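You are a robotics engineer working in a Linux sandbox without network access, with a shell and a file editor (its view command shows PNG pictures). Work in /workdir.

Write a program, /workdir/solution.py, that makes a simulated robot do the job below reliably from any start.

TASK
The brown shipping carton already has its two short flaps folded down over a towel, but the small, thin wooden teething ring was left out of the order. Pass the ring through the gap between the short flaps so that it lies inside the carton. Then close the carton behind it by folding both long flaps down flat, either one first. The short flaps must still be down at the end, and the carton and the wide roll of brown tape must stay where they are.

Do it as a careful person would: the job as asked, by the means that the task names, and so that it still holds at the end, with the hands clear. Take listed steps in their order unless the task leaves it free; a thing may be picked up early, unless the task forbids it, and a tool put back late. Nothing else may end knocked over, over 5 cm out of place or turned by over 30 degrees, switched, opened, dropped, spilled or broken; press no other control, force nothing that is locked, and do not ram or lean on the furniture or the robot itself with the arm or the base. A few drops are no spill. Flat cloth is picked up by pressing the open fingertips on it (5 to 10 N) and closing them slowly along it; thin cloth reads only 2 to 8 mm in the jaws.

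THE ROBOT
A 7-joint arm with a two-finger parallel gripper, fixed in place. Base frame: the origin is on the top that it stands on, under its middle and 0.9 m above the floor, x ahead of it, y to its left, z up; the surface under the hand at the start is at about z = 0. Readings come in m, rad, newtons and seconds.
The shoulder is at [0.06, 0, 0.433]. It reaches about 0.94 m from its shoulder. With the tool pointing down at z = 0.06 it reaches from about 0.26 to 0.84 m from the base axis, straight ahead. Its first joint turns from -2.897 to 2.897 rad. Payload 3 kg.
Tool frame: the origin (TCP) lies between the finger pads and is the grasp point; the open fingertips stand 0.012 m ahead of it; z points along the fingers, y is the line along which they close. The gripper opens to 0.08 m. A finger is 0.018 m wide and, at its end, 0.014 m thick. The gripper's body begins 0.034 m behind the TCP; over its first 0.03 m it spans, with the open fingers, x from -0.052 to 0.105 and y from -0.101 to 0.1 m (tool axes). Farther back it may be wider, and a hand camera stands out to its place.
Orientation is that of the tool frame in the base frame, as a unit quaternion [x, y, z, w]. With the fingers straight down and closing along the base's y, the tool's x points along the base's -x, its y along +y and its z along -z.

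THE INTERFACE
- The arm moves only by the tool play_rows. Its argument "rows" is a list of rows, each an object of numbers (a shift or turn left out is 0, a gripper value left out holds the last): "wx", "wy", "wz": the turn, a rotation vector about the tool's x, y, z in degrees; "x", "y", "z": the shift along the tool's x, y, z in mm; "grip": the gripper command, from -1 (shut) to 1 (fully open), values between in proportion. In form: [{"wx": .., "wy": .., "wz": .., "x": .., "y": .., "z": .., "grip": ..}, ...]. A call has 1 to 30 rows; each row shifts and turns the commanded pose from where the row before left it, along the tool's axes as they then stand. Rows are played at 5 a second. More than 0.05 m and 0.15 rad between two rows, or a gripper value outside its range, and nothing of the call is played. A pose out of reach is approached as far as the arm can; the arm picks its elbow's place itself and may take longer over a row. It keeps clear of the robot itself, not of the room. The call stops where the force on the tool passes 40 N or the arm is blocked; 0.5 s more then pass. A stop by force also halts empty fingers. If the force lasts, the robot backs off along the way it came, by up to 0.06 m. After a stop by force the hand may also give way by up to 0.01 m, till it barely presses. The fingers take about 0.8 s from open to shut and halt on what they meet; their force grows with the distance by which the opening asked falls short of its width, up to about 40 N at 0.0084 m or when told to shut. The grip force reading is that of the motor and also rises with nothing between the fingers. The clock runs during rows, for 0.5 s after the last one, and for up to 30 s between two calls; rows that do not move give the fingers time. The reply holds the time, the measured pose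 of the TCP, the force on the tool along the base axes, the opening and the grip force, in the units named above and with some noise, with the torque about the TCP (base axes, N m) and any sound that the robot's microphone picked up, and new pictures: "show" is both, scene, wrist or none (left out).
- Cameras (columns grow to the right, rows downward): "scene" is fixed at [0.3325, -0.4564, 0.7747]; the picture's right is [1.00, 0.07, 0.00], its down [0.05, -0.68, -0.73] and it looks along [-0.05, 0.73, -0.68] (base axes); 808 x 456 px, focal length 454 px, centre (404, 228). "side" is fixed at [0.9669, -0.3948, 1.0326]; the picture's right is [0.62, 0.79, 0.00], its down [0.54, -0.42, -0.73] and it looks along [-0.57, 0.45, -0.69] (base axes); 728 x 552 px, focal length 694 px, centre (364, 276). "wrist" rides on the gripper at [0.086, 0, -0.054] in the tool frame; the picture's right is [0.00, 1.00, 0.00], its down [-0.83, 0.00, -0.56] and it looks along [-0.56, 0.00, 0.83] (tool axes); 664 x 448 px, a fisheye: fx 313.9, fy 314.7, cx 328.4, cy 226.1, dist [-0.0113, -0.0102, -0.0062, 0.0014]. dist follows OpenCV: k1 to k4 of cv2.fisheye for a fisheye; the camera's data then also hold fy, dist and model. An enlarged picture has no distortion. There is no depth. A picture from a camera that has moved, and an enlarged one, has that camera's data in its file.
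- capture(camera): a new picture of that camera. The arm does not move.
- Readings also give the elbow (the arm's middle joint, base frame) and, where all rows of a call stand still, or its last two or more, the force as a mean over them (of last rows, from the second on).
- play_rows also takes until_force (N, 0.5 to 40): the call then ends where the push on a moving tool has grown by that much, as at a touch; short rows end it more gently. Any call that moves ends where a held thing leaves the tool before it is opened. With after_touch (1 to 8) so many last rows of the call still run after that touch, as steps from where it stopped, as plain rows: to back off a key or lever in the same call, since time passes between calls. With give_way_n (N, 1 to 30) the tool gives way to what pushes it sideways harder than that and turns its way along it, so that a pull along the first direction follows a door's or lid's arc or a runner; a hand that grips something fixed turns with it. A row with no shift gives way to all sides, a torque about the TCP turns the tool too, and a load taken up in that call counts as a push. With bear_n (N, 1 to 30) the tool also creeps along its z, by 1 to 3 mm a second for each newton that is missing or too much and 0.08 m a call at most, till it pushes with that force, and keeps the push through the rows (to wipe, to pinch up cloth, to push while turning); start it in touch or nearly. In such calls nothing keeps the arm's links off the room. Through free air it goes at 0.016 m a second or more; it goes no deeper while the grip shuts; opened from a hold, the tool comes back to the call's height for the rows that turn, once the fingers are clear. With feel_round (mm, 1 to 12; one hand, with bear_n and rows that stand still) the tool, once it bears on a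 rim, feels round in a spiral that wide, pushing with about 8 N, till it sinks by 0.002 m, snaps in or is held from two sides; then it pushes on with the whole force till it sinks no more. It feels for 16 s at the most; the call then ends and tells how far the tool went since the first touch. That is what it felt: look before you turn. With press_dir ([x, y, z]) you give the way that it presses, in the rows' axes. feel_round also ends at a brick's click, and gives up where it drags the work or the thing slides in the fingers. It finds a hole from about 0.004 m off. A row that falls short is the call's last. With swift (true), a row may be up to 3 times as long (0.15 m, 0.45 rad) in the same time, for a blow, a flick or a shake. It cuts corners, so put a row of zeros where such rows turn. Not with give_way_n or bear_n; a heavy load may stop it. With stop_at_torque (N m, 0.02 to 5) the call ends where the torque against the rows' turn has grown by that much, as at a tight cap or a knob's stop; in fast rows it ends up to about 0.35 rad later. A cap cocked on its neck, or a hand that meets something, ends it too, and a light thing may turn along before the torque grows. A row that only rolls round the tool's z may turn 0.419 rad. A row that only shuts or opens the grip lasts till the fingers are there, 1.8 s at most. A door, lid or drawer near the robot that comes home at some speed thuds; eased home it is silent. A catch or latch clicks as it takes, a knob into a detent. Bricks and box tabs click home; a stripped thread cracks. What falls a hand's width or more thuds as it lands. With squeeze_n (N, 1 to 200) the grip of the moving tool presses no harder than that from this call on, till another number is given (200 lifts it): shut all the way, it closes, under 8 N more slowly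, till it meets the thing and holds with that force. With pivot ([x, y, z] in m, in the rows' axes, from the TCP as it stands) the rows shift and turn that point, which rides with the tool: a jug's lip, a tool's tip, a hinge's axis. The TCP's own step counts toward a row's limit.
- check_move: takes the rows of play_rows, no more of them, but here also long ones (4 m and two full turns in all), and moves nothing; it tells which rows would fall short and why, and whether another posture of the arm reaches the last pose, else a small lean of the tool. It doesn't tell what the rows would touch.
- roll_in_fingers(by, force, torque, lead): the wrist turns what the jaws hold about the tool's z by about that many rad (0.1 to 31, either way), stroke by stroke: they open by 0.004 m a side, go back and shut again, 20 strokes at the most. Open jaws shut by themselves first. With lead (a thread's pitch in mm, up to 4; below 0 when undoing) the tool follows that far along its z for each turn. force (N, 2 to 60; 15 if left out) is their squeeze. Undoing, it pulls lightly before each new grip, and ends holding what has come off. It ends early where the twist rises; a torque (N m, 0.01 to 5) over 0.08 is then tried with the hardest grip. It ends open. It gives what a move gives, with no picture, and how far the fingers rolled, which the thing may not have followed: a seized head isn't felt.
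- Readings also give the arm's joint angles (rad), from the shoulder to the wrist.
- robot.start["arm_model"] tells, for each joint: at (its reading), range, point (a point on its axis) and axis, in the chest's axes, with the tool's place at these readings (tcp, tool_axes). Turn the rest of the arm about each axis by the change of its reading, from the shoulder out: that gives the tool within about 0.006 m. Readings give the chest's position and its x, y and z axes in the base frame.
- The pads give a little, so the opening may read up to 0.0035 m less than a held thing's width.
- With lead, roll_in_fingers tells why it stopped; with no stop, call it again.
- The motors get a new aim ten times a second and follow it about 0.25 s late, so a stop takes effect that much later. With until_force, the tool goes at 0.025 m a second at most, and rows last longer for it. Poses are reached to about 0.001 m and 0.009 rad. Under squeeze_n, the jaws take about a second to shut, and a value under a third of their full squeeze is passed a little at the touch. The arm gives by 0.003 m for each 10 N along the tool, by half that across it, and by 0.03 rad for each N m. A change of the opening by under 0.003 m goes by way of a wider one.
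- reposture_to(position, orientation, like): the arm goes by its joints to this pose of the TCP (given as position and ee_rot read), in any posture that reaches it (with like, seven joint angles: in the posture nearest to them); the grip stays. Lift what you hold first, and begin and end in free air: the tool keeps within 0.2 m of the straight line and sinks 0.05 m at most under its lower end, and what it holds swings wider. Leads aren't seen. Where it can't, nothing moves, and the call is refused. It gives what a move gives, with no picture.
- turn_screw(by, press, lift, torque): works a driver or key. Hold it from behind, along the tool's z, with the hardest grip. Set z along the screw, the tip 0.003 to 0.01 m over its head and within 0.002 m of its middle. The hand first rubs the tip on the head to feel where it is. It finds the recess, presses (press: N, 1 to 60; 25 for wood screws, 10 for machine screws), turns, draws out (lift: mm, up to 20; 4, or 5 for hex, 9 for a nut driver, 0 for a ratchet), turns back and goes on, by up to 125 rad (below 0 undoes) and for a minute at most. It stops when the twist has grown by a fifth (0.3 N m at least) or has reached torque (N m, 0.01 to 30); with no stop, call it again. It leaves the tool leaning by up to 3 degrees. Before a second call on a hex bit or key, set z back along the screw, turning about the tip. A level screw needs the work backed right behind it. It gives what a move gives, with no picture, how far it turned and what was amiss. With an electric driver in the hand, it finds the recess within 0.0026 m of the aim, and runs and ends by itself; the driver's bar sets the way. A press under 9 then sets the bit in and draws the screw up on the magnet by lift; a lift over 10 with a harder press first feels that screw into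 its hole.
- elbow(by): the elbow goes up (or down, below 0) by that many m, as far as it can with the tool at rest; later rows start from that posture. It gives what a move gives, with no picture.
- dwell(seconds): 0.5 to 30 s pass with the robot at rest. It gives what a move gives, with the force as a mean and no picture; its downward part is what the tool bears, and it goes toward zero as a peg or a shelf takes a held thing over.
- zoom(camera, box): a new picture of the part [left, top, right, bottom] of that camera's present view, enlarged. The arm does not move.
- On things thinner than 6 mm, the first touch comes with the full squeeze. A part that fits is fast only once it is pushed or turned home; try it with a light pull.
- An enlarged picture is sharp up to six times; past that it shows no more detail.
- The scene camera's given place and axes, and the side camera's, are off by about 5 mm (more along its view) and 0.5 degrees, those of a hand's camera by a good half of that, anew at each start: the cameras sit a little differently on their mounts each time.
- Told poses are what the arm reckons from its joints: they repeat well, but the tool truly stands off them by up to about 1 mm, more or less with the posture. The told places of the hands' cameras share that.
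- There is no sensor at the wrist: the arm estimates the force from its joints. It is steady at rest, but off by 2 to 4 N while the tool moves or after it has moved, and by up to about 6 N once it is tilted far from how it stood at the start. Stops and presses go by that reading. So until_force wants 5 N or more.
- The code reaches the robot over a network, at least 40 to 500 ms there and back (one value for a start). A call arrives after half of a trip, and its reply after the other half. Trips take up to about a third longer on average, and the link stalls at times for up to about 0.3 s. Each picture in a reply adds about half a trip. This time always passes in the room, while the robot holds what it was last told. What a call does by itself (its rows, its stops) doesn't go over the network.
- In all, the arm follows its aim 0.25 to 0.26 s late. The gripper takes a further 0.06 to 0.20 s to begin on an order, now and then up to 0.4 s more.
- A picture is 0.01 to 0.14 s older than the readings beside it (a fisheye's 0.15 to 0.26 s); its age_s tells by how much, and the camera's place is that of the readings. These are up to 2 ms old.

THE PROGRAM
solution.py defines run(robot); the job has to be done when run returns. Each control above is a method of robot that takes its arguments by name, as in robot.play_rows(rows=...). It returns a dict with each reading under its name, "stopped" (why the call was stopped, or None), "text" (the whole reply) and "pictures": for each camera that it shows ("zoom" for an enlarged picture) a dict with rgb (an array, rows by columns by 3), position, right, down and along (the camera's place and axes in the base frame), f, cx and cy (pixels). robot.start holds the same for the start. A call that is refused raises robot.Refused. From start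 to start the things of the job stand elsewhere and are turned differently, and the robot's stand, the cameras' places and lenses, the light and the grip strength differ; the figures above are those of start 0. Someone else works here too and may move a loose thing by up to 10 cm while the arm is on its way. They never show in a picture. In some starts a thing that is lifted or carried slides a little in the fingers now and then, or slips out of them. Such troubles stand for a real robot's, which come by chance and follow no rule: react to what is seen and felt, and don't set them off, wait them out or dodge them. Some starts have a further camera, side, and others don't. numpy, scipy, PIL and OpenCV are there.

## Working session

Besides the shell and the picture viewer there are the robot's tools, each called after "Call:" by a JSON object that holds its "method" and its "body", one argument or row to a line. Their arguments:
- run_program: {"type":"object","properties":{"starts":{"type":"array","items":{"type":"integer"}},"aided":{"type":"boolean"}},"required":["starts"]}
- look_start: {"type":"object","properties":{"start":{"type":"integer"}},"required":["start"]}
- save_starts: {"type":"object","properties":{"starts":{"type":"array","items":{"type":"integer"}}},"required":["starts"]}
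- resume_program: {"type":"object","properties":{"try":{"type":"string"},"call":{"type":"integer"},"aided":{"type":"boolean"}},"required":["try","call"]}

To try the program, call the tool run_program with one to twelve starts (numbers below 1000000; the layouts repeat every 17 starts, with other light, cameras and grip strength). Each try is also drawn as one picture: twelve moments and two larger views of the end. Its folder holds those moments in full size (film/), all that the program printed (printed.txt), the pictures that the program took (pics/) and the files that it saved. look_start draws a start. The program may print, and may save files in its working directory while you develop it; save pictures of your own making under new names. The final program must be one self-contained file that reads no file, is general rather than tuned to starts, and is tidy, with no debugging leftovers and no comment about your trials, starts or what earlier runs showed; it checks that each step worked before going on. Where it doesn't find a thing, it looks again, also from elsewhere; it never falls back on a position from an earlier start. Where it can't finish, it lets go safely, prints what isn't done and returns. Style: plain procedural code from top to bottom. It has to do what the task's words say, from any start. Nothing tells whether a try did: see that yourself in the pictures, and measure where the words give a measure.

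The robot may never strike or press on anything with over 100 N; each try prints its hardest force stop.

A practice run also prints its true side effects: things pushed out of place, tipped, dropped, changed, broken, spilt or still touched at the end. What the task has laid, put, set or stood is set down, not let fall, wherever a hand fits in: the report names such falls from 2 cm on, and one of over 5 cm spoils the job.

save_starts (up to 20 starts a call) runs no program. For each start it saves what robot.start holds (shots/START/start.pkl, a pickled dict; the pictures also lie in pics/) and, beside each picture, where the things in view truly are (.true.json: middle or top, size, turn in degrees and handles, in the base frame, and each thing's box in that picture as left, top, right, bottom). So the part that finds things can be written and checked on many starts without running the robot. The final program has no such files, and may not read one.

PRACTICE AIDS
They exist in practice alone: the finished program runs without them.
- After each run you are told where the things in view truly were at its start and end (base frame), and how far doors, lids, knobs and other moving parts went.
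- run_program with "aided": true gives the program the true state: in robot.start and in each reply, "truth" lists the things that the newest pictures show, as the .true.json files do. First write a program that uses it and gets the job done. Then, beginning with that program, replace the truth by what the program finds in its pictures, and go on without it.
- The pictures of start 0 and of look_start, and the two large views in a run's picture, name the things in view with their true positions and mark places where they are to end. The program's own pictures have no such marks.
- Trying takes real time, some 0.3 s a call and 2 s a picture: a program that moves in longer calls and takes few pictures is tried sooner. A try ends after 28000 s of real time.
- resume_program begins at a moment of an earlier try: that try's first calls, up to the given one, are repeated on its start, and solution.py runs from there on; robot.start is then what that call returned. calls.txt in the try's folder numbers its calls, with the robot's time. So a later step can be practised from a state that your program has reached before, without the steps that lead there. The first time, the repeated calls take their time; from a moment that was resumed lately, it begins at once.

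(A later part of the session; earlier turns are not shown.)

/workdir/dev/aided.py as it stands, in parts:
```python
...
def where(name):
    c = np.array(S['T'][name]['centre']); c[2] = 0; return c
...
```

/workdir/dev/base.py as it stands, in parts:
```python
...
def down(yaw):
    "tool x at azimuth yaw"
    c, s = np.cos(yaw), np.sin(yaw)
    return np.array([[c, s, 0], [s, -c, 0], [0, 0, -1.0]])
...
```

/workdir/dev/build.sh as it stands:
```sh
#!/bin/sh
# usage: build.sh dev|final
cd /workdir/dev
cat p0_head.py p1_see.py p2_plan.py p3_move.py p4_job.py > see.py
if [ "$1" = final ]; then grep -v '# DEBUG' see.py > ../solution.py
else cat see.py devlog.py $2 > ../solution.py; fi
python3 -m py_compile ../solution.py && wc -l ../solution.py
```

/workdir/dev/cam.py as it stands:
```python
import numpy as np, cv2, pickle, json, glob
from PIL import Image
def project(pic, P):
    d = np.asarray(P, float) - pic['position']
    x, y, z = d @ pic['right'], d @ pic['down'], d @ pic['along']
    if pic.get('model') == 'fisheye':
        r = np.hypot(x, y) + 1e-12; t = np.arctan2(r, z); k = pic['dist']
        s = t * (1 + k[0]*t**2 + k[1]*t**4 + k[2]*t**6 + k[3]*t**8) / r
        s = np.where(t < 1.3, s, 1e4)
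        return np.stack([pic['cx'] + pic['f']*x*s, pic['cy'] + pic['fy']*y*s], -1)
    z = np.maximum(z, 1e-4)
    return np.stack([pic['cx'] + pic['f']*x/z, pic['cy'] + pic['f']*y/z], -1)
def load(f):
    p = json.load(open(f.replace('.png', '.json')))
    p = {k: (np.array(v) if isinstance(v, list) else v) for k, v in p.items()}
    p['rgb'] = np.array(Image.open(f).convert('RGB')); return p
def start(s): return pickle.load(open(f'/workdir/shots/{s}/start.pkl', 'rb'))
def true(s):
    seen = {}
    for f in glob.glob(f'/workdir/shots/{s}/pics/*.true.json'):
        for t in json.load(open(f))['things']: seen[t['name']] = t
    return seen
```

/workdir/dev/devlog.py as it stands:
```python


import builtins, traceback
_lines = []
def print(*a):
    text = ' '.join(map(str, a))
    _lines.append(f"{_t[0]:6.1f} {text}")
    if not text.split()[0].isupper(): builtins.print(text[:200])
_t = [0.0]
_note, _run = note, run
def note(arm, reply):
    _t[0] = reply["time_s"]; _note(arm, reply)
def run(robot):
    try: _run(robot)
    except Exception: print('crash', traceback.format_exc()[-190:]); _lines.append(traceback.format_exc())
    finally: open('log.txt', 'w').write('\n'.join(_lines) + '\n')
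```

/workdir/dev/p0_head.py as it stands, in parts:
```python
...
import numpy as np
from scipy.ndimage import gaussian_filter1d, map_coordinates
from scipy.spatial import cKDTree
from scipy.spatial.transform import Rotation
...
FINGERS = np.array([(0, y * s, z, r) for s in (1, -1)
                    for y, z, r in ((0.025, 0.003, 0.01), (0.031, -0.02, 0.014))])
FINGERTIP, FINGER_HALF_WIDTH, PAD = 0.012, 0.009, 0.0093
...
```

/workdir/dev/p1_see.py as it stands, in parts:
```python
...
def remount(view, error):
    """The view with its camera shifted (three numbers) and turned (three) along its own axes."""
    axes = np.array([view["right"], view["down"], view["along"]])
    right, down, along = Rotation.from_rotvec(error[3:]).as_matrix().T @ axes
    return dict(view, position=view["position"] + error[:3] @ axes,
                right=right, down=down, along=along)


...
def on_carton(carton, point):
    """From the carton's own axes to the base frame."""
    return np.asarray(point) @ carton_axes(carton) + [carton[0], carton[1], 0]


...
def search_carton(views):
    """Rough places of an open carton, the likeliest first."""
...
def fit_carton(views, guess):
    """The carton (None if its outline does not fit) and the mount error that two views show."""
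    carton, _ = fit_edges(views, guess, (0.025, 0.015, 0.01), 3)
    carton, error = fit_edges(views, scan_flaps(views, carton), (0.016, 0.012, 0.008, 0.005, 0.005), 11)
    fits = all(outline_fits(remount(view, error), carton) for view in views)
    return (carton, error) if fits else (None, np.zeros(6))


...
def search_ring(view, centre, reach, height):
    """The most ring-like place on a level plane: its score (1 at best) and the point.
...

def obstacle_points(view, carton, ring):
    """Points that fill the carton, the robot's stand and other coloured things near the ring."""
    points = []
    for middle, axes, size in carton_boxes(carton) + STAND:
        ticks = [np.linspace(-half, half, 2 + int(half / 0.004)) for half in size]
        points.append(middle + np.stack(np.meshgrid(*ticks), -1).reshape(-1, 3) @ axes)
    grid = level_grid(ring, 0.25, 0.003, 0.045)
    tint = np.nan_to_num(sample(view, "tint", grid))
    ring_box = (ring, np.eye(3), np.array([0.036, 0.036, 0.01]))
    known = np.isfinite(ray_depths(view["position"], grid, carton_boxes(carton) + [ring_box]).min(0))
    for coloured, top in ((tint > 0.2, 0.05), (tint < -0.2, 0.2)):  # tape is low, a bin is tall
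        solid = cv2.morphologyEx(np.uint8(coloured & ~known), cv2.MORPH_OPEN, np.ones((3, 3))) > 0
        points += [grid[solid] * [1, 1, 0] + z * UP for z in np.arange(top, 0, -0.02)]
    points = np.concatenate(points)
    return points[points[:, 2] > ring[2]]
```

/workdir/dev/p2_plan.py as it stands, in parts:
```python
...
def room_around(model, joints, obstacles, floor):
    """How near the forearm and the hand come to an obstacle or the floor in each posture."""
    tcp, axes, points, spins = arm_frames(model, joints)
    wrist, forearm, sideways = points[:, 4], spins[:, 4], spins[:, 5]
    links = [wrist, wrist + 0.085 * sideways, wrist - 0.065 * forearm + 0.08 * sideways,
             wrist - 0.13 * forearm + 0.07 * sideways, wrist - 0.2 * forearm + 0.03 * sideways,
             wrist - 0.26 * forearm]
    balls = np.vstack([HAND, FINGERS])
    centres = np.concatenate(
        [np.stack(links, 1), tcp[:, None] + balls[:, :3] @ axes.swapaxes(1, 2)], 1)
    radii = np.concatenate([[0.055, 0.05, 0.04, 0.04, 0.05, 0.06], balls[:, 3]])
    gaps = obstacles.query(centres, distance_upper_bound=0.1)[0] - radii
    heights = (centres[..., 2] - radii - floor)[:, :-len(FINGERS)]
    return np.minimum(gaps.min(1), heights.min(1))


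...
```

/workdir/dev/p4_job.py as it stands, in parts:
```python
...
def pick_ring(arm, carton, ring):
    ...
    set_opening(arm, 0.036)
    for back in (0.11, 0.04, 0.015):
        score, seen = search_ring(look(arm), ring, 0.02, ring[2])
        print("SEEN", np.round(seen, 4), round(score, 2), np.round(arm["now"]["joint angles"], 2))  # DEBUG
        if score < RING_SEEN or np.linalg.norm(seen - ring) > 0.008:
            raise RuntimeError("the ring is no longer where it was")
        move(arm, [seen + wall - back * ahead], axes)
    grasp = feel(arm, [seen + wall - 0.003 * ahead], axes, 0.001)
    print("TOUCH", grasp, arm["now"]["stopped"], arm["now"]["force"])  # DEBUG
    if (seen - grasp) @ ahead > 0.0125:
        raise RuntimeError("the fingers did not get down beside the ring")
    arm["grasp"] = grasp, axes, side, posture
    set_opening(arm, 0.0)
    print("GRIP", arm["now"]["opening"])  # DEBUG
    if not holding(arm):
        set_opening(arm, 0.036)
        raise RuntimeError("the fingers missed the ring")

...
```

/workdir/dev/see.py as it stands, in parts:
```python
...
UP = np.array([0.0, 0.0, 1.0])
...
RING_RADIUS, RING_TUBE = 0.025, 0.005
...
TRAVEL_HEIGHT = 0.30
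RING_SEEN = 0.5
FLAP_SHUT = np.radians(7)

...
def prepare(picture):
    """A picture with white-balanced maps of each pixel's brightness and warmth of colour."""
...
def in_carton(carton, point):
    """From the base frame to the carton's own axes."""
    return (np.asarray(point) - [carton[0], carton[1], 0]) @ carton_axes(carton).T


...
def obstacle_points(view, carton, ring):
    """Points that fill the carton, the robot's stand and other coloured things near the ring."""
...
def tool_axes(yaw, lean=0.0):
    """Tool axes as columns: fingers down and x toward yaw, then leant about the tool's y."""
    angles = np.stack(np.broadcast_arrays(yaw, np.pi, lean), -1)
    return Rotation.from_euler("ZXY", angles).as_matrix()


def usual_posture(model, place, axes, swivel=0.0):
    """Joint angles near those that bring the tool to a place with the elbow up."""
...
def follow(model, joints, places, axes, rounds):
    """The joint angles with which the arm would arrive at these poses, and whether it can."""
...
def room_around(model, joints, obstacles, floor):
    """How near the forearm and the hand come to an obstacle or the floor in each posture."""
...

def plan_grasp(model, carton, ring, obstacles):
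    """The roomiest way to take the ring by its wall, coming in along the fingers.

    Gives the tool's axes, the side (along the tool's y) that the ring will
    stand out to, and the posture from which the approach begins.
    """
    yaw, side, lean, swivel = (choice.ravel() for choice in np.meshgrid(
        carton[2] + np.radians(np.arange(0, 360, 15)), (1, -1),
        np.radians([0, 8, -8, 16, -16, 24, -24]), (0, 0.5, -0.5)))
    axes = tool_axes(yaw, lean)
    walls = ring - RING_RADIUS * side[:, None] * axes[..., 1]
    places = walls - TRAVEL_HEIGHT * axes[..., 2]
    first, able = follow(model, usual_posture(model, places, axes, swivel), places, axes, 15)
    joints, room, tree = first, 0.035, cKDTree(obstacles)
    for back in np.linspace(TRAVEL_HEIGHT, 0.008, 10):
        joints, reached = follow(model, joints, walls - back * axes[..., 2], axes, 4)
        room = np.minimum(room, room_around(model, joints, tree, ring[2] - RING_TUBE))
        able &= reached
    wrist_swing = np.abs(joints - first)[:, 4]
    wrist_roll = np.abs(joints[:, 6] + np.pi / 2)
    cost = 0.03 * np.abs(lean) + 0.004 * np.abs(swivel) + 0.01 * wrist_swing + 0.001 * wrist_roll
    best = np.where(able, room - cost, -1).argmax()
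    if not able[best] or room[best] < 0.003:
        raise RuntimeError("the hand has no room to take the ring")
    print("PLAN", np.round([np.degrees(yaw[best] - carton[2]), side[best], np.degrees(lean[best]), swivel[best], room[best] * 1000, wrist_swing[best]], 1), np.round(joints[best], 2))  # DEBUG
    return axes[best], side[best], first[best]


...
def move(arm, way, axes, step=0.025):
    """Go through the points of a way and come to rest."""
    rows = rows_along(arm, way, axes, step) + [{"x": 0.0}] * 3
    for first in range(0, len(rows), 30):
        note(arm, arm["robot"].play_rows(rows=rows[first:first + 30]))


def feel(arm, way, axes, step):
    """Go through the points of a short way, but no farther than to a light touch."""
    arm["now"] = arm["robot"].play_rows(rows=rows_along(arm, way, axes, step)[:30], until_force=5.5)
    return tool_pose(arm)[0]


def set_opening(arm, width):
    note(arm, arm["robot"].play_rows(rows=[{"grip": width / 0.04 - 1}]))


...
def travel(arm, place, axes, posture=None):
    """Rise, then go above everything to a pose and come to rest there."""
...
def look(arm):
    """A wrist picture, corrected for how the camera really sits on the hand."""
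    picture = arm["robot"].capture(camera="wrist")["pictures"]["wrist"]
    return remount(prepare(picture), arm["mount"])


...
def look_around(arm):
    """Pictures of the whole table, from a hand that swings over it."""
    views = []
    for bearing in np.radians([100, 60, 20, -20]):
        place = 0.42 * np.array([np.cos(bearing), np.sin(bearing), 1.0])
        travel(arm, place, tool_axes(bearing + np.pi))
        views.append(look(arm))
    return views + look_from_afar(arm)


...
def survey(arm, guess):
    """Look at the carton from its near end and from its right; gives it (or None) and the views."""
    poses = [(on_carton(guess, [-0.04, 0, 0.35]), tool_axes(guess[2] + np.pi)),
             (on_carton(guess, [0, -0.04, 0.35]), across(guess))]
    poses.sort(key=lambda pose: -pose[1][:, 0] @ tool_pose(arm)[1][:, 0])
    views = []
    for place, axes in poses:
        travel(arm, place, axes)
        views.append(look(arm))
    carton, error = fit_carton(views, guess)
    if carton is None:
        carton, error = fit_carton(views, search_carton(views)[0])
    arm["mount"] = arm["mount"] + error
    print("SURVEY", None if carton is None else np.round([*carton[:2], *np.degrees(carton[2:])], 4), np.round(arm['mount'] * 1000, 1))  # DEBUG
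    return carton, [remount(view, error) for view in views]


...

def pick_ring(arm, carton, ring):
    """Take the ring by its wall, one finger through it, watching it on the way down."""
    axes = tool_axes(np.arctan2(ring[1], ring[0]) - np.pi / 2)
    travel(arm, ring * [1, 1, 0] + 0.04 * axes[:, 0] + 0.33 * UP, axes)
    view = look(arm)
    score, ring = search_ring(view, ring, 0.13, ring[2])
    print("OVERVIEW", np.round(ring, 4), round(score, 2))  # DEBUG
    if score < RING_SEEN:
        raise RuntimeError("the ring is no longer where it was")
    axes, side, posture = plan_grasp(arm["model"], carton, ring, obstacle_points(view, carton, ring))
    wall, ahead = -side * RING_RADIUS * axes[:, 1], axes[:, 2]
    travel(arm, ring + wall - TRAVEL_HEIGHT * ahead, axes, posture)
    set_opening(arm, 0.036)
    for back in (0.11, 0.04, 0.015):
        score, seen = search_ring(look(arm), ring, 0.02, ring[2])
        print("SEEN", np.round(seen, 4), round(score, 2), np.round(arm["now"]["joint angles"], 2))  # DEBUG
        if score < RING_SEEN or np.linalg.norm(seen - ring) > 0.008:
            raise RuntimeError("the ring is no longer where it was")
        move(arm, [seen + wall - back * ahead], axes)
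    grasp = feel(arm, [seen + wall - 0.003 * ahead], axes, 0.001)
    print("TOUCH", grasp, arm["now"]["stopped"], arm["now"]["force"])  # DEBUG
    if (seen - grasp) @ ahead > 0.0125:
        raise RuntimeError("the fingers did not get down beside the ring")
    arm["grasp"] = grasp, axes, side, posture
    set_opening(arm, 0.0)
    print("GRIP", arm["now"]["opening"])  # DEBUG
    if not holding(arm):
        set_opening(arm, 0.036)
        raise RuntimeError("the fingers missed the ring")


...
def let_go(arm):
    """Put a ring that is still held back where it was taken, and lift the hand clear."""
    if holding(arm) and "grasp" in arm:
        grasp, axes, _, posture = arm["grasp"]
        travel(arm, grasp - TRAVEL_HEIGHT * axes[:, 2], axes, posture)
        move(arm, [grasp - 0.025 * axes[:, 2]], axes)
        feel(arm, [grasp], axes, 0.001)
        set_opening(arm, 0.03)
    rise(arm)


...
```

View /workdir/runs/007_start24/film.png

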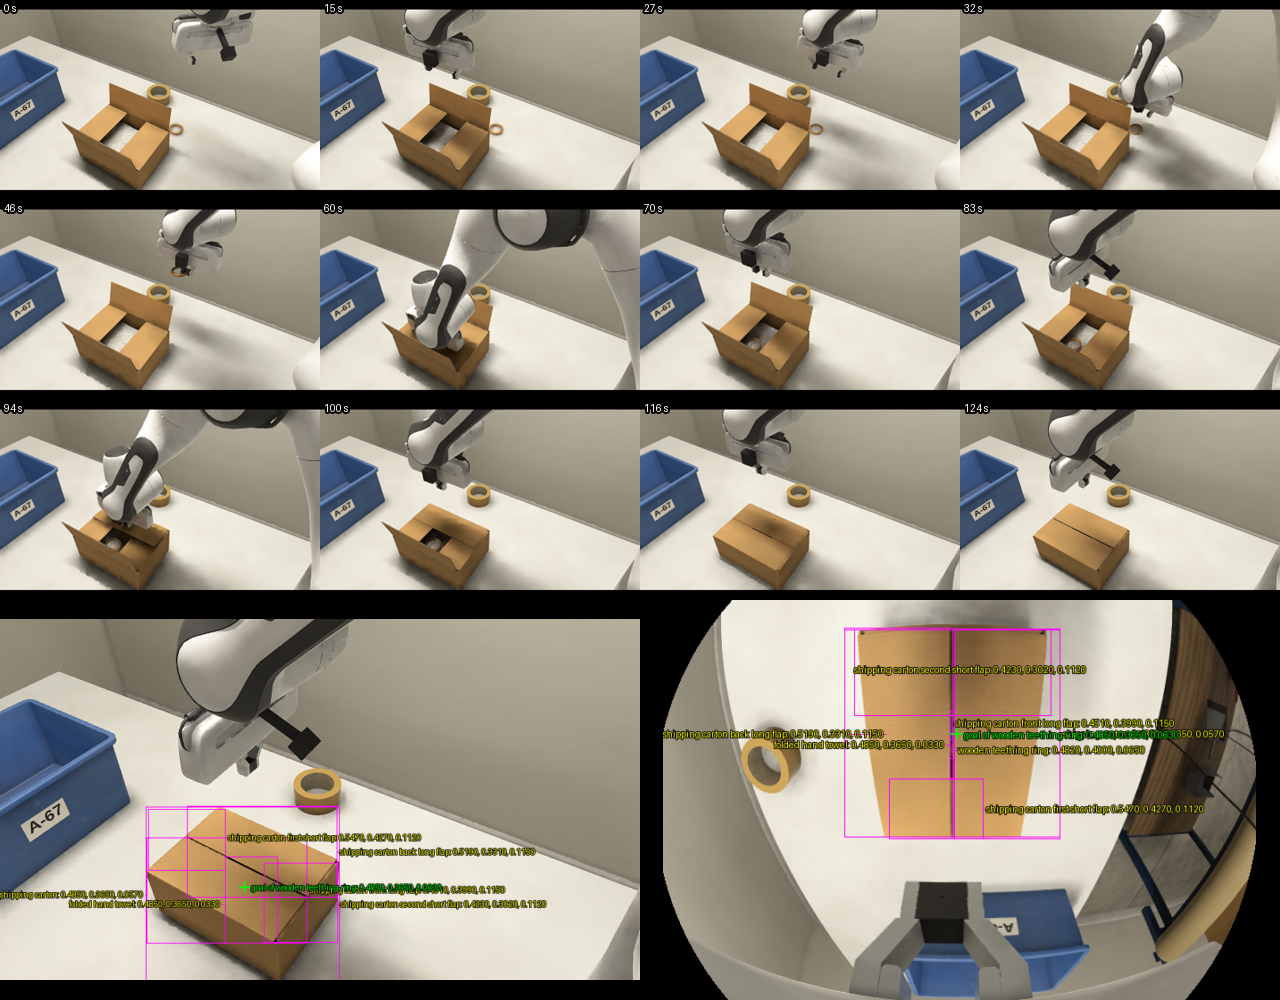

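```bash
cd /workdir/dev
cat > t10.py <<'E'
from see import *
import cam, glob, re
np.set_printoptions(precision=2, suppress=True, linewidth=180)
st = cam.start(7); m = dict(st['arm_model'], chest=st['chest position'])
tr = np.array([0.484, 0.364, np.pi/4, np.radians(104), np.radians(100)]); ring = np.array([0.549, 0.148, 0.005])
ob = obstacle_points(prepare(cam.load('../runs/007_start24/pics/000_wrist.png')), tr, ring)
ob = ob[(np.abs(in_carton(tr, ob)[:, 1]) < 0.12) & (np.abs(in_carton(tr, ob)[:, 0]) < 0.136)]
axes, side, first = plan_grasp(m, tr, ring, ob); print('first', first)
q = np.array([[0.33, 0.02, -0.07, 2.41, 0., 0.72, -2.1]]); wall = ring - side*0.025*axes[:, 1]
for back in (0.3, 0.2, 0.11, 0.07, 0.04, 0.008):
    q, ok = follow(m, q, (wall - back*axes[:, 2])[None], axes[None], 6)
    print(back, q[0], room_around(m, q, cKDTree(ob), 0)*1000)
E
python3 t10.py; cd ../runs; for s in 17 18 19 20 23 25 26; do echo == $s; grep -E "PLAN|SEEN" 007_start$s/log.txt | sed 's/.*\] *[0-9.]* *\[/[/' | tr '\n' ' '; done
```

```text
PLAN [270.   -1.    0.   -0.5  33.4   0.6] [ 0.07  0.81  0.1   2.22 -0.58  0.13 -1.64]
first [-0.24  0.02  0.51  2.41 -0.01  0.72 -2.08]
0.3 [ 0.33  0.01 -0.07  2.41  0.    0.72 -2.09] [338.]
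0.2 [ 0.33  0.25 -0.06  2.44  0.03  0.46 -2.11] [57.42]
0.11 [ 0.32  0.5  -0.04  2.39  0.07  0.26 -2.14] [40.47]
0.07 [ 0.31  0.61 -0.02  2.34  0.07  0.19 -2.14] [35.78]
0.04 [ 0.3   0.7  -0.02  2.3   0.08  0.14 -2.15] [10.75]
0.008 [ 0.29  0.8  -0.01  2.25  0.08  0.09 -2.15] [-7.95]
== 17
[-0.05  0.77 -0.    2.36 -0.    0.01 -1.62] [-0.05 -0.08  0.    2.53  0.    0.7  -1.63] [-0.05  0.44 -0.    2.5  -0.02  0.19 -1.6 ] [-0.08  0.67  0.01  2.41 -0.03  0.06 -1.61] == 18
[ 0.2   1.    0.23  1.76 -0.46  0.43 -1.87] [ 0.02  0.39  0.46  1.93 -0.22  0.87 -2.02] [ 0.13  0.76  0.32  1.89 -0.42  0.56 -1.89] [ 0.17  0.92  0.26  1.82 -0.48  0.46 -1.86] == 19
[ 0.62  0.76  0.29  2.68  0.24 -0.25 -2.02] [ 0.37 -0.45  0.49  2.85  0.49  0.79 -2.17] [ 0.48  0.34  0.42  2.84  0.3   0.01 -2.04] [ 0.59  0.63  0.32  2.74  0.26 -0.18 -2.03] == 20
[ 0.41  0.78  0.13  2.28  0.34  0.13 -2.19] [ 0.52  0.02 -0.1   2.4   0.19  0.78 -2.07] [ 0.48  0.48  0.04  2.4   0.38  0.33 -2.21] [ 0.46  0.69  0.09  2.32  0.43  0.19 -2.26] == 23
[ 0.06  1.05  0.    1.6   0.    0.49 -1.52] [ 0.04  0.46  0.01  1.76 -0.01  0.92 -1.52] [ 0.03  0.8   0.02  1.74 -0.03  0.6  -1.5 ] [ 0.03  0.97  0.02  1.66 -0.04  0.52 -1.49] == 25
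[ 0.29  0.97 -0.    1.78  0.    0.39 -1.54] [ 0.26  0.35  0.03  1.93 -0.01  0.86 -1.53] [ 0.27  0.72  0.01  1.92 -0.02  0.51 -1.53] [ 0.28  0.89  0.01  1.83 -0.03  0.42 -1.52] == 26
[ 0.03  0.76 -0.    2.39 -0.   -0.01 -1.55] [-0.02 -0.11  0.04  2.56  0.01  0.69 -1.56] [ 0.02  0.43  0.    2.54  0.01  0.18 -1.56] [ 0.03  0.66 -0.    2.44 -0.    0.04 -1.54] 
```

```bash
cd /workdir/dev
python3 - <<'E'
s = open('p2_plan.py').read()
s = s[:s.index('def plan_grasp')] + '''def approach_room(model, joints, ring, axes, sides, obstacles):
    """The least room on the way down along the fingers to the ring's wall, from each posture."""
    walls = ring - RING_RADIUS * sides[:, None] * axes[..., 1]
    room = np.full(len(joints), 0.035)
    for back in np.linspace(TRAVEL_HEIGHT, 0.008, 10):
        joints, reached = follow(model, joints, walls - back * axes[..., 2], axes, 4)
        around = room_around(model, joints, obstacles, ring[2] - RING_TUBE)
        room = np.minimum(room, np.where(reached, around, -0.1))
    return room


def rank_grasps(model, carton, ring, obstacles):
    """The best few ways to take the ring by its wall, with room to spare if the elbow strays.

    Each is the tool's axes, the side along the tool's y that the ring will stand
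    out to, and the posture from which the approach begins.
    """
    yaws, sides, leans = (choice.ravel() for choice in np.meshgrid(
        carton[2] + np.radians(np.arange(0, 360, 15)), (1, -1),
        np.radians([0, 8, -8, 16, -16, 24, -24])))
    axes = tool_axes(yaws, leans)
    places = ring - RING_RADIUS * sides[:, None] * axes[..., 1] - TRAVEL_HEIGHT * axes[..., 2]
    postures = [follow(model, usual_posture(model, places, axes, swivel), places, axes, 15)[0]
                for swivel in (0.0, 0.25, -0.25)]
    rooms = np.array([approach_room(model, joints, ring, axes, sides, obstacles)
                      for joints in postures])
    wrist_roll = np.abs(postures[0][:, 6] + np.pi / 2)
    scores = (rooms[0] + rooms.min(0)) / 2 - 0.03 * np.abs(leans) - 0.001 * wrist_roll
    best = [k for k in np.argsort(-scores) if rooms[0, k] > LEAST_ROOM][:4]
    print("PLAN", [(round(np.degrees(yaws[k] - carton[2])), int(sides[k]), round(np.degrees(leans[k])), np.round(rooms[:, k] * 1000).astype(int).tolist()) for k in best[:2]], np.round(postures[0][best[:1]], 2))  # DEBUG
    return [(axes[k], sides[k], postures[0][k]) for k in best]


'''
open('p2_plan.py', 'w').write(s)
s = open('p0_head.py').read().replace("RING_SEEN = 0.5\n", "LEAST_ROOM = 0.004\nRING_SEEN = 0.5\n"); open('p0_head.py', 'w').write(s)
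s = open('p1_see.py').read().replace("    return points[points[:, 2] > ring[2]]", "    return cKDTree(points[points[:, 2] > ring[2]])").replace('"""Points that fill the carton, the robot\'s stand and other coloured things near the ring."""', '"""A tree of points that fill the carton, the robot\'s stand and coloured things near the ring."""').replace("def obstacle_points", "def map_obstacles")
open('p1_see.py', 'w').write(s)
s = open('p4_job.py').read()
a, b = s.index('def pick_ring'), s.index('    set_opening(arm, 0.036)\n    for back')
s = s[:a] + '''def poise_over_ring(arm, carton, ring):
    """Look closely at the ring and what is near it, and get set for a grasp that has room."""
    axes = tool_axes(np.arctan2(ring[1], ring[0]) - np.pi / 2)
    travel(arm, ring * [1, 1, 0] + 0.04 * axes[:, 0] + 0.33 * UP, axes)
    view = look(arm)
    score, ring = search_ring(view, ring, 0.13, ring[2])
    print("OVERVIEW", np.round(ring, 4), round(score, 2))  # DEBUG
    if score < RING_SEEN:
        raise RuntimeError("the ring is no longer where it was")
    obstacles = map_obstacles(view, carton, ring)
    for axes, side, posture in rank_grasps(arm["model"], carton, ring, obstacles):
        place = ring - side * RING_RADIUS * axes[:, 1] - TRAVEL_HEIGHT * axes[:, 2]
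        travel(arm, place, axes, posture)
        joints = np.array([arm["now"]["joint angles"]])
        room = approach_room(arm["model"], joints, ring, axes[None], np.array([side]), obstacles)
        print("ROOM", room, joints)  # DEBUG
        if room[0] > LEAST_ROOM:
            return ring, axes, side
    raise RuntimeError("the hand has no room to take the ring")


def pick_ring(arm, carton, ring):
    """Take the ring by its wall, one finger through it, watching it on the way down."""
    ring, axes, side = poise_over_ring(arm, carton, ring)
    wall, ahead = -side * RING_RADIUS * axes[:, 1], axes[:, 2]
''' + s[b:]
s = s.replace('arm["grasp"] = grasp, axes, side, posture', 'arm["grasp"] = grasp, axes, side')
s = s.replace('''grasp, axes, _, posture = arm["grasp"]
        travel(arm, grasp - TRAVEL_HEIGHT * axes[:, 2], axes, posture)''', '''grasp, axes, _ = arm["grasp"]
        travel(arm, grasp - TRAVEL_HEIGHT * axes[:, 2], axes)''')
s = s.replace('''    views = []
    for place, axes in poses:''', '''    arm["mount"], views = np.zeros(6), []
    for place, axes in poses:''').replace('''    carton, error = fit_carton(views, guess)
    if carton is None:
        carton, error = fit_carton(views, search_carton(views)[0])
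    arm["mount"] = arm["mount"] + error
''', '''    carton, arm["mount"] = fit_carton(views, guess)
    if carton is None:
        carton, arm["mount"] = fit_carton(views, search_carton(views)[0])
''').replace("[remount(view, error) for view in views]", '[remount(view, arm["mount"]) for view in views]')
open('p4_job.py', 'w').write(s)
E
./build.sh dev
cat > t8.py <<'E'
from see import *
import cam, pickle, time
np.set_printoptions(precision=2, suppress=True, linewidth=160)
blank = prepare(dict(cam.start(0)['pictures']['scene'], rgb=np.full((456, 808, 3), 200, np.uint8)))
def setup(s):
    st = cam.start(s); T = cam.true(s); m = dict(st['arm_model'], chest=st['chest position'])
    return m, np.array([*T['shipping carton']['centre'][:2], np.pi/4, np.radians(104), np.radians(100)]), np.array(T['wooden teething ring']['centre'])
for s in (1, 2, 3, 4, 5, 7, 10, 11, 14):
    m, tr, ring = setup(s); print(s, in_carton(tr, ring)[:2], end=' ')
    rank_grasps(m, tr, ring, map_obstacles(blank, tr, ring))
for s in (1, 2, 5):
    m, tr, _ = setup(s)
    for p in ((-0.05, -0.16, 0.005), (-0.05, -0.14, 0.005), (-0.05, -0.128, 0.005), (-0.17, -0.06, 0.005), (-0.19, 0, 0.005), (0.08, 0.0, 0.118), (-0.08, 0.04, 0.118)):
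        ring = on_carton(tr, p); print(s, p, round(np.hypot(*ring[:2]), 2), end=' ')
        rank_grasps(m, tr, ring, map_obstacles(blank, tr, ring))
E
python3 t8.py | sed 's/\[\[.*//' 
```

```text
769 ../solution.py
1 [-0.12 -0.19] PLAN [(270, -1, 0, [25, 13, 26]), (255, -1, 0, [20, 17, 20])] 
2 [-0.15 -0.17] PLAN [(225, 1, 0, [23, 20, 23]), (240, 1, 0, [20, 19, 20])] 
3 [-0.14 -0.16] PLAN [(255, -1, -8, [18, 11, 18]), (270, -1, -8, [22, 7, 22])] 
4 [-0.14 -0.16] PLAN [(225, 1, 0, [5, 1, 5]), (225, 1, -24, [5, 5, 5])] 
5 [-0.17 -0.22] PLAN [(210, 1, 8, [30, 30, 30]), (75, -1, 16, [35, 35, 35])] 
7 [-0.11 -0.2 ] PLAN [(105, 1, 24, [28, 28, 28]), (90, 1, 24, [28, 28, 28])] 
10 [-0.14 -0.19] PLAN [(285, -1, 0, [33, 31, 33]), (270, -1, 0, [30, 30, 30])] 
11 [-0.13 -0.2 ] PLAN [(45, -1, 16, [35, 35, 35]), (60, -1, 16, [30, 31, 21])] 
14 [-0.14 -0.22] PLAN [(285, -1, 8, [33, 33, 33]), (240, -1, 0, [35, 20, 35])] 
1 (-0.05, -0.16, 0.005) 0.75 PLAN [(285, -1, -24, [5, 4, 5])] 
1 (-0.05, -0.14, 0.005) 0.74 PLAN [] []
1 (-0.05, -0.128, 0.005) 0.74 PLAN [] []
1 (-0.17, -0.06, 0.005) 0.61 PLAN [(195, -1, -16, [5, 5, 5]), (165, 1, -16, [5, 5, 5])] 
1 (-0.19, 0, 0.005) 0.58 PLAN [(195, -1, -8, [16, 16, 16]), (195, -1, -16, [20, 20, 20])] 
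1 (0.08, 0.0, 0.118) 0.85 PLAN [(285, -1, 24, [21, 21, 21]), (75, 1, 16, [17, 17, 17])] 
1 (-0.08, 0.04, 0.118) 0.69 PLAN [(270, -1, -8, [23, 23, 23]), (270, 1, -8, [23, 23, 23])] 
2 (-0.05, -0.16, 0.005) 0.49 PLAN [(240, 1, -24, [5, 5, 5]), (255, 1, -24, [5, 5, 5])] 
2 (-0.05, -0.14, 0.005) 0.49 PLAN [] []
2 (-0.05, -0.128, 0.005) 0.49 PLAN [] []
2 (-0.17, -0.06, 0.005) 0.39 PLAN [] []
2 (-0.19, 0, 0.005) 0.4 PLAN [(195, -1, 0, [7, 7, 7]), (165, 1, 0, [7, 7, 7])] 
2 (0.08, 0.0, 0.118) 0.65 PLAN [(300, 1, 8, [22, 22, 22]), (285, 1, 16, [24, 24, 24])] 
2 (-0.08, 0.04, 0.118) 0.52 PLAN [(270, 1, -8, [23, 23, 23]), (270, -1, -8, [23, 23, 23])] 
5 (-0.05, -0.16, 0.005) 0.41 PLAN [(45, -1, 24, [15, 15, 15]), (225, 1, -24, [5, 5, 5])] 
5 (-0.05, -0.14, 0.005) 0.4 PLAN [] []
5 (-0.05, -0.128, 0.005) 0.39 PLAN [] []
5 (-0.17, -0.06, 0.005) 0.25 PLAN [] []
5 (-0.19, 0, 0.005) 0.21 PLAN [] []
5 (0.08, 0.0, 0.118) 0.48 PLAN [(300, 1, 8, [22, 22, 22]), (285, 1, 16, [24, 24, 24])] 
5 (-0.08, 0.04, 0.118) 0.32 PLAN [(285, 1, -16, [16, 16, 16]), (135, 1, 24, [13, 13, 13])] 
```

```bash
cd /workdir/dev
python3 - <<'E'
s = open('p2_plan.py').read()
s = s[:s.index('def approach_room')] + '''def approach_room(model, joints, grasps, axes, start, obstacles):
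    """The least room, from each posture, over the last `start` metres along the fingers."""
    room = np.full(len(joints), AMPLE_ROOM)
    for back in np.arange(start, -0.001, -0.025):
        joints, reached = follow(model, joints, grasps - back * axes[..., 2], axes, 3)
        around = room_around(model, joints, obstacles, grasps[:, 2] - FINGERTIP)
        room = np.minimum(room, np.where(reached, around, -0.1))
    return room


def grasp_point(ring, axes, side):
    """The TCP's place when the fingers straddle the ring's wall."""
    return ring - (side * RING_RADIUS * axes[..., 1].T).T - 0.008 * axes[..., 2]


def rank_grasps(model, carton, ring, obstacles):
    """The best few ways to take the ring, by the room that they leave even if the elbow strays.

    Each is the tool's axes, the side along the tool's y that the ring will stand
    out to, and the posture from which the approach begins.
    """
    yaws, sides, leans = (choice.ravel() for choice in np.meshgrid(
        carton[2] + np.radians(np.arange(0, 360, 15)), (1, -1),
        np.radians([0, 7, -7, 14, -14, 21, -21])))
    axes = tool_axes(yaws, leans)
    grasps = grasp_point(ring, axes, sides)
    places = grasps - TRAVEL_HEIGHT * axes[..., 2]
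    swivels = np.linspace(-1.0, 1.0, 9)
    postures = np.array([follow(model, usual_posture(model, places, axes, s), places, axes, 15)[0]
                         for s in swivels])
    rooms = np.array([approach_room(model, joints, grasps, axes, TRAVEL_HEIGHT, obstacles)
                      for joints in postures])
    scores = ((rooms + minimum_filter1d(rooms, 3, axis=0)) / 2 - 0.03 * np.abs(leans)
              - 0.008 * np.abs(swivels)[:, None] - 0.001 * np.abs(postures[..., 6] + np.pi / 2))
    # With the upper arm upright, the arm does not keep a swivel that it is given.
    upright = (np.abs(postures[..., 1]) < 0.1) & (swivels != 0)[:, None]
    scores[upright | (rooms < LEAST_ROOM)] = -np.inf
    best = [(scores[:, k].argmax(), k) for k in np.argsort(-scores.max(0))[:4]]
    print("PLAN", [(round(np.degrees(yaws[k] - carton[2])), int(sides[k]), round(np.degrees(leans[k])), float(swivels[s]), round(rooms[s, k] * 1000)) for s, k in best[:3] if scores[s, k] > -1], np.round(postures[best[0]], 2))  # DEBUG
    return [(axes[k], sides[k], postures[s, k]) for s, k in best if np.isfinite(scores[s, k])]


'''
s = s.replace("heights = (centres[..., 2] - radii - floor)[:, :-len(FINGERS)]\n    return np.minimum(gaps.min(1), heights.min(1))",
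 "heights = (centres[..., 2] - radii)[:, :-len(FINGERS)].min(1) - floor\n    return np.minimum(gaps.min(1), heights)")
open('p2_plan.py', 'w').write(s)
s = open('p0_head.py').read().replace("LEAST_ROOM = 0.004", "LEAST_ROOM, AMPLE_ROOM = 0.004, 0.035").replace("map_coordinates\n", "map_coordinates, minimum_filter1d\n"); open('p0_head.py', 'w').write(s)
s = open('p4_job.py').read()
a, b = s.index('def poise_over_ring'), s.index('    print("TOUCH"')
s = s[:a] + '''def close_in(arm, ring, axes, side, back):
    """Check that the ring still lies there, then go to `back` short of the grasp; gives the grasp."""
    score, seen = search_ring(look(arm), ring, 0.02, ring[2])
    print("SEEN", np.round(seen, 4), round(score, 2), np.round(arm["now"]["joint angles"], 2))  # DEBUG
    if score < RING_SEEN or np.linalg.norm(seen - ring) > 0.008:
        raise RuntimeError("the ring is no longer where it was")
    grasp = grasp_point(seen, axes, side)
    move(arm, [grasp - back * axes[:, 2]], axes)
    return grasp


def poise_over_ring(arm, carton, ring):
    """Look closely at the ring and what is near it, and get set for a grasp that has room."""
    axes = tool_axes(np.arctan2(ring[1], ring[0]) - np.pi / 2)
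    travel(arm, ring * [1, 1, 0] + 0.04 * axes[:, 0] + 0.33 * UP, axes)
    view = look(arm)
    score, ring = search_ring(view, ring, 0.13, ring[2])
    print("OVERVIEW", np.round(ring, 4), round(score, 2))  # DEBUG
    if score < RING_SEEN:
        raise RuntimeError("the ring is no longer where it was")
    obstacles = map_obstacles(view, carton, ring)
    set_opening(arm, 0.036)
    for axes, side, posture in rank_grasps(arm["model"], carton, ring, obstacles):
        travel(arm, grasp_point(ring, axes, side) - TRAVEL_HEIGHT * axes[:, 2], axes, posture)
        grasp = close_in(arm, ring, axes, side, 0.1)
        joints = np.array([arm["now"]["joint angles"]])
        room = approach_room(arm["model"], joints, grasp[None], axes[None], 0.1, obstacles)
        print("ROOM", room, joints)  # DEBUG
        if room[0] > LEAST_ROOM:
            return ring, axes, side
    raise RuntimeError("the hand has no room to take the ring")


def pick_ring(arm, carton, ring):
    """Take the ring by its wall, one finger through it, watching it on the way down."""
    ring, axes, side = poise_over_ring(arm, carton, ring)
    close_in(arm, ring, axes, side, 0.03)
    aim = close_in(arm, ring, axes, side, 0.007)
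    grasp = feel(arm, [aim + 0.005 * axes[:, 2]], axes, 0.001)
''' + s[b:]
s = s.replace("if (seen - grasp) @ ahead > 0.0125:", "if (aim - grasp) @ axes[:, 2] > 0.0045:")
open('p4_job.py', 'w').write(s)
E
./build.sh dev; time python3 t8.py | sed 's/\] \[.*//'
```

```text
784 ../solution.py
1 [-0.12 -0.19] PLAN [(285, -1, 0, -0.5, 32), (255, -1, -7, -0.75, 34), (270, -1, -7, -0.75, 34)
2 [-0.15 -0.17] PLAN [(225, 1, 0, 0.0, 24), (285, -1, -7, -0.5, 29), (240, 1, 0, 0.0, 21)
3 [-0.14 -0.16] PLAN [(255, -1, -7, 0.0, 17), (270, -1, -7, 0.0, 21), (285, -1, -7, 0.0, 22)
4 [-0.14 -0.16] PLAN [(285, -1, -7, -0.5, 22), (270, -1, -7, -0.5, 20), (240, 1, -7, -1.0, 24)
5 [-0.17 -0.22] PLAN [(180, 1, 7, -0.25, 34), (60, -1, 14, 0.0, 35), (45, -1, 14, 0.0, 35)
7 [-0.11 -0.2 ] PLAN [(270, -1, -7, -1.0, 34), (285, -1, -7, -1.0, 34), (60, -1, 21, 0.25, 31)
10 [-0.14 -0.19] PLAN [(285, -1, 0, 0.0, 34), (270, -1, 0, 0.0, 31), (240, 1, 0, -0.75, 35)
11 [-0.13 -0.2 ] PLAN [(150, 1, 14, -1.0, 35), (135, 1, 14, -1.0, 35), (120, 1, 14, -1.0, 35)
14 [-0.14 -0.22] PLAN [(255, -1, 0, -0.25, 35), (240, -1, 0, -0.25, 35), (270, -1, 0, -0.25, 35)
1 (-0.05, -0.16, 0.005) 0.75 PLAN [(285, -1, -21, -1.0, 5)
1 (-0.05, -0.14, 0.005) 0.74 PLAN [
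1 (-0.05, -0.128, 0.005) 0.74 PLAN [
1 (-0.17, -0.06, 0.005) 0.61 PLAN [(195, -1, -21, 0.0, 10), (180, 1, -21, 0.0, 8), (165, 1, -21, 0.25, 10)
1 (-0.19, 0, 0.005) 0.58 PLAN [(195, -1, -14, 0.0, 23), (165, 1, -14, 0.0, 23), (180, 1, -14, 0.0, 19)
1 (0.08, 0.0, 0.118) 0.85 PLAN [(285, -1, 21, 0.0, 19), (75, 1, 21, 0.0, 22), (300, -1, 21, 0.0, 16)
1 (-0.08, 0.04, 0.118) 0.69 PLAN [(270, -1, -7, 0.0, 23), (270, 1, -7, 0.0, 23), (285, -1, 0, 0.0, 18)
2 (-0.05, -0.16, 0.005) 0.49 PLAN [(285, -1, -7, -1.0, 24), (270, -1, -7, -1.0, 21), (300, -1, -7, -1.0, 11)
2 (-0.05, -0.14, 0.005) 0.49 PLAN [(285, -1, -7, -1.0, 5), (300, -1, -21, -1.0, 6), (255, 1, -7, -1.0, 5)
2 (-0.05, -0.128, 0.005) 0.49 PLAN [
2 (-0.17, -0.06, 0.005) 0.39 PLAN [
2 (-0.19, 0, 0.005) 0.4 PLAN [(195, -1, -7, 0.25, 15), (195, -1, 0, 0.0, 7), (165, 1, 0, 0.0, 7)
2 (0.08, 0.0, 0.118) 0.65 PLAN [(300, 1, 7, 0.0, 21), (315, 1, -14, 0.0, 21), (285, 1, 14, 0.0, 21)
2 (-0.08, 0.04, 0.118) 0.52 PLAN [(270, 1, -7, 0.0, 23), (270, -1, -7, 0.0, 23), (285, -1, 0, 0.0, 18)
5 (-0.05, -0.16, 0.005) 0.41 PLAN [(225, 1, -21, 0.0, 10), (45, -1, 21, 0.0, 12), (240, 1, -21, 0.25, 7)
5 (-0.05, -0.14, 0.005) 0.4 PLAN [
5 (-0.05, -0.128, 0.005) 0.39 PLAN [
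5 (-0.17, -0.06, 0.005) 0.25 PLAN [
5 (-0.19, 0, 0.005) 0.21 PLAN [
5 (0.08, 0.0, 0.118) 0.48 PLAN [(60, -1, 7, 0.0, 24), (300, 1, 7, 0.0, 21), (120, 1, 0, 0.0, 16)
5 (-0.08, 0.04, 0.118) 0.32 PLAN [(285, 1, -14, -0.25, 20), (135, 1, 21, 0.0, 13), (315, -1, -21, 0.0, 8)
real	2m42.430s
user	2m42.152s
sys	0m0.188s
```

```bash
cd /workdir/dev
python3 - <<'E'
s = open('p0_head.py').read().replace("0.004, 0.035", "0.004, 0.028"); open('p0_head.py', 'w').write(s)
s = open('p2_plan.py').read()
s = s.replace("             wrist - 0.26 * forearm]", "             wrist - 0.26 * forearm, points[:, 3], points[:, 2]]").replace("0.05, 0.06], balls", "0.05, 0.06, 0.1, 0.1], balls").replace("distance_upper_bound=0.1)", "distance_upper_bound=0.1 + AMPLE_ROOM)")
s = s.replace("How near the forearm and the hand", "How near the arm and the hand")
s = s.replace('''    gaps = obstacles.query(centres, distance_upper_bound=0.1 + AMPLE_ROOM)[0] - radii
''', '''    gaps = np.array([obstacles.query(centres[:, k], distance_upper_bound=radius + AMPLE_ROOM)[0]
                     for k, radius in enumerate(radii)]).T - radii
''')
open('p2_plan.py', 'w').write(s)
E
./build.sh dev; sed -i 's/^for s in (1, 2, 5):/for s in ():/' t8.py; time python3 t8.py | sed 's/\] \[.*//'
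```

```text
785 ../solution.py
1 [-0.12 -0.19] PLAN [(285, -1, 0, -0.5, 28), (270, -1, 0, -0.25, 27), (240, -1, -7, -0.5, 28)
2 [-0.15 -0.17] PLAN [(225, 1, 0, 0.0, 24), (240, 1, 0, 0.0, 21), (285, -1, 0, 0.0, 17)
3 [-0.14 -0.16] PLAN [(255, -1, -7, 0.0, 17), (270, -1, -7, 0.0, 21), (285, -1, -7, 0.0, 22)
4 [-0.14 -0.16] PLAN [(285, -1, -7, -0.5, 22), (270, -1, -7, -0.5, 20), (240, 1, -7, -1.0, 24)
5 [-0.17 -0.22] PLAN [(75, -1, 14, 0.0, 28), (60, -1, 14, 0.0, 28), (90, 1, 14, 0.25, 28)
7 [-0.11 -0.2 ] PLAN [(270, -1, -7, -1.0, 28), (285, -1, -7, -1.0, 28), (60, -1, 21, 0.25, 28)
10 [-0.14 -0.19] PLAN [(270, -1, 0, 0.0, 28), (285, -1, 0, 0.0, 28), (255, -1, 0, 0.0, 27)
11 [-0.13 -0.2 ] PLAN [(75, -1, 21, 0.0, 28), (240, 1, 7, -0.25, 20), (60, -1, 21, 0.0, 28)
14 [-0.14 -0.22] PLAN [(255, -1, 0, -0.25, 28), (240, -1, 0, -0.25, 28), (270, -1, 0, -0.25, 28)
real	0m30.917s
user	0m30.703s
sys	0m0.113s
```

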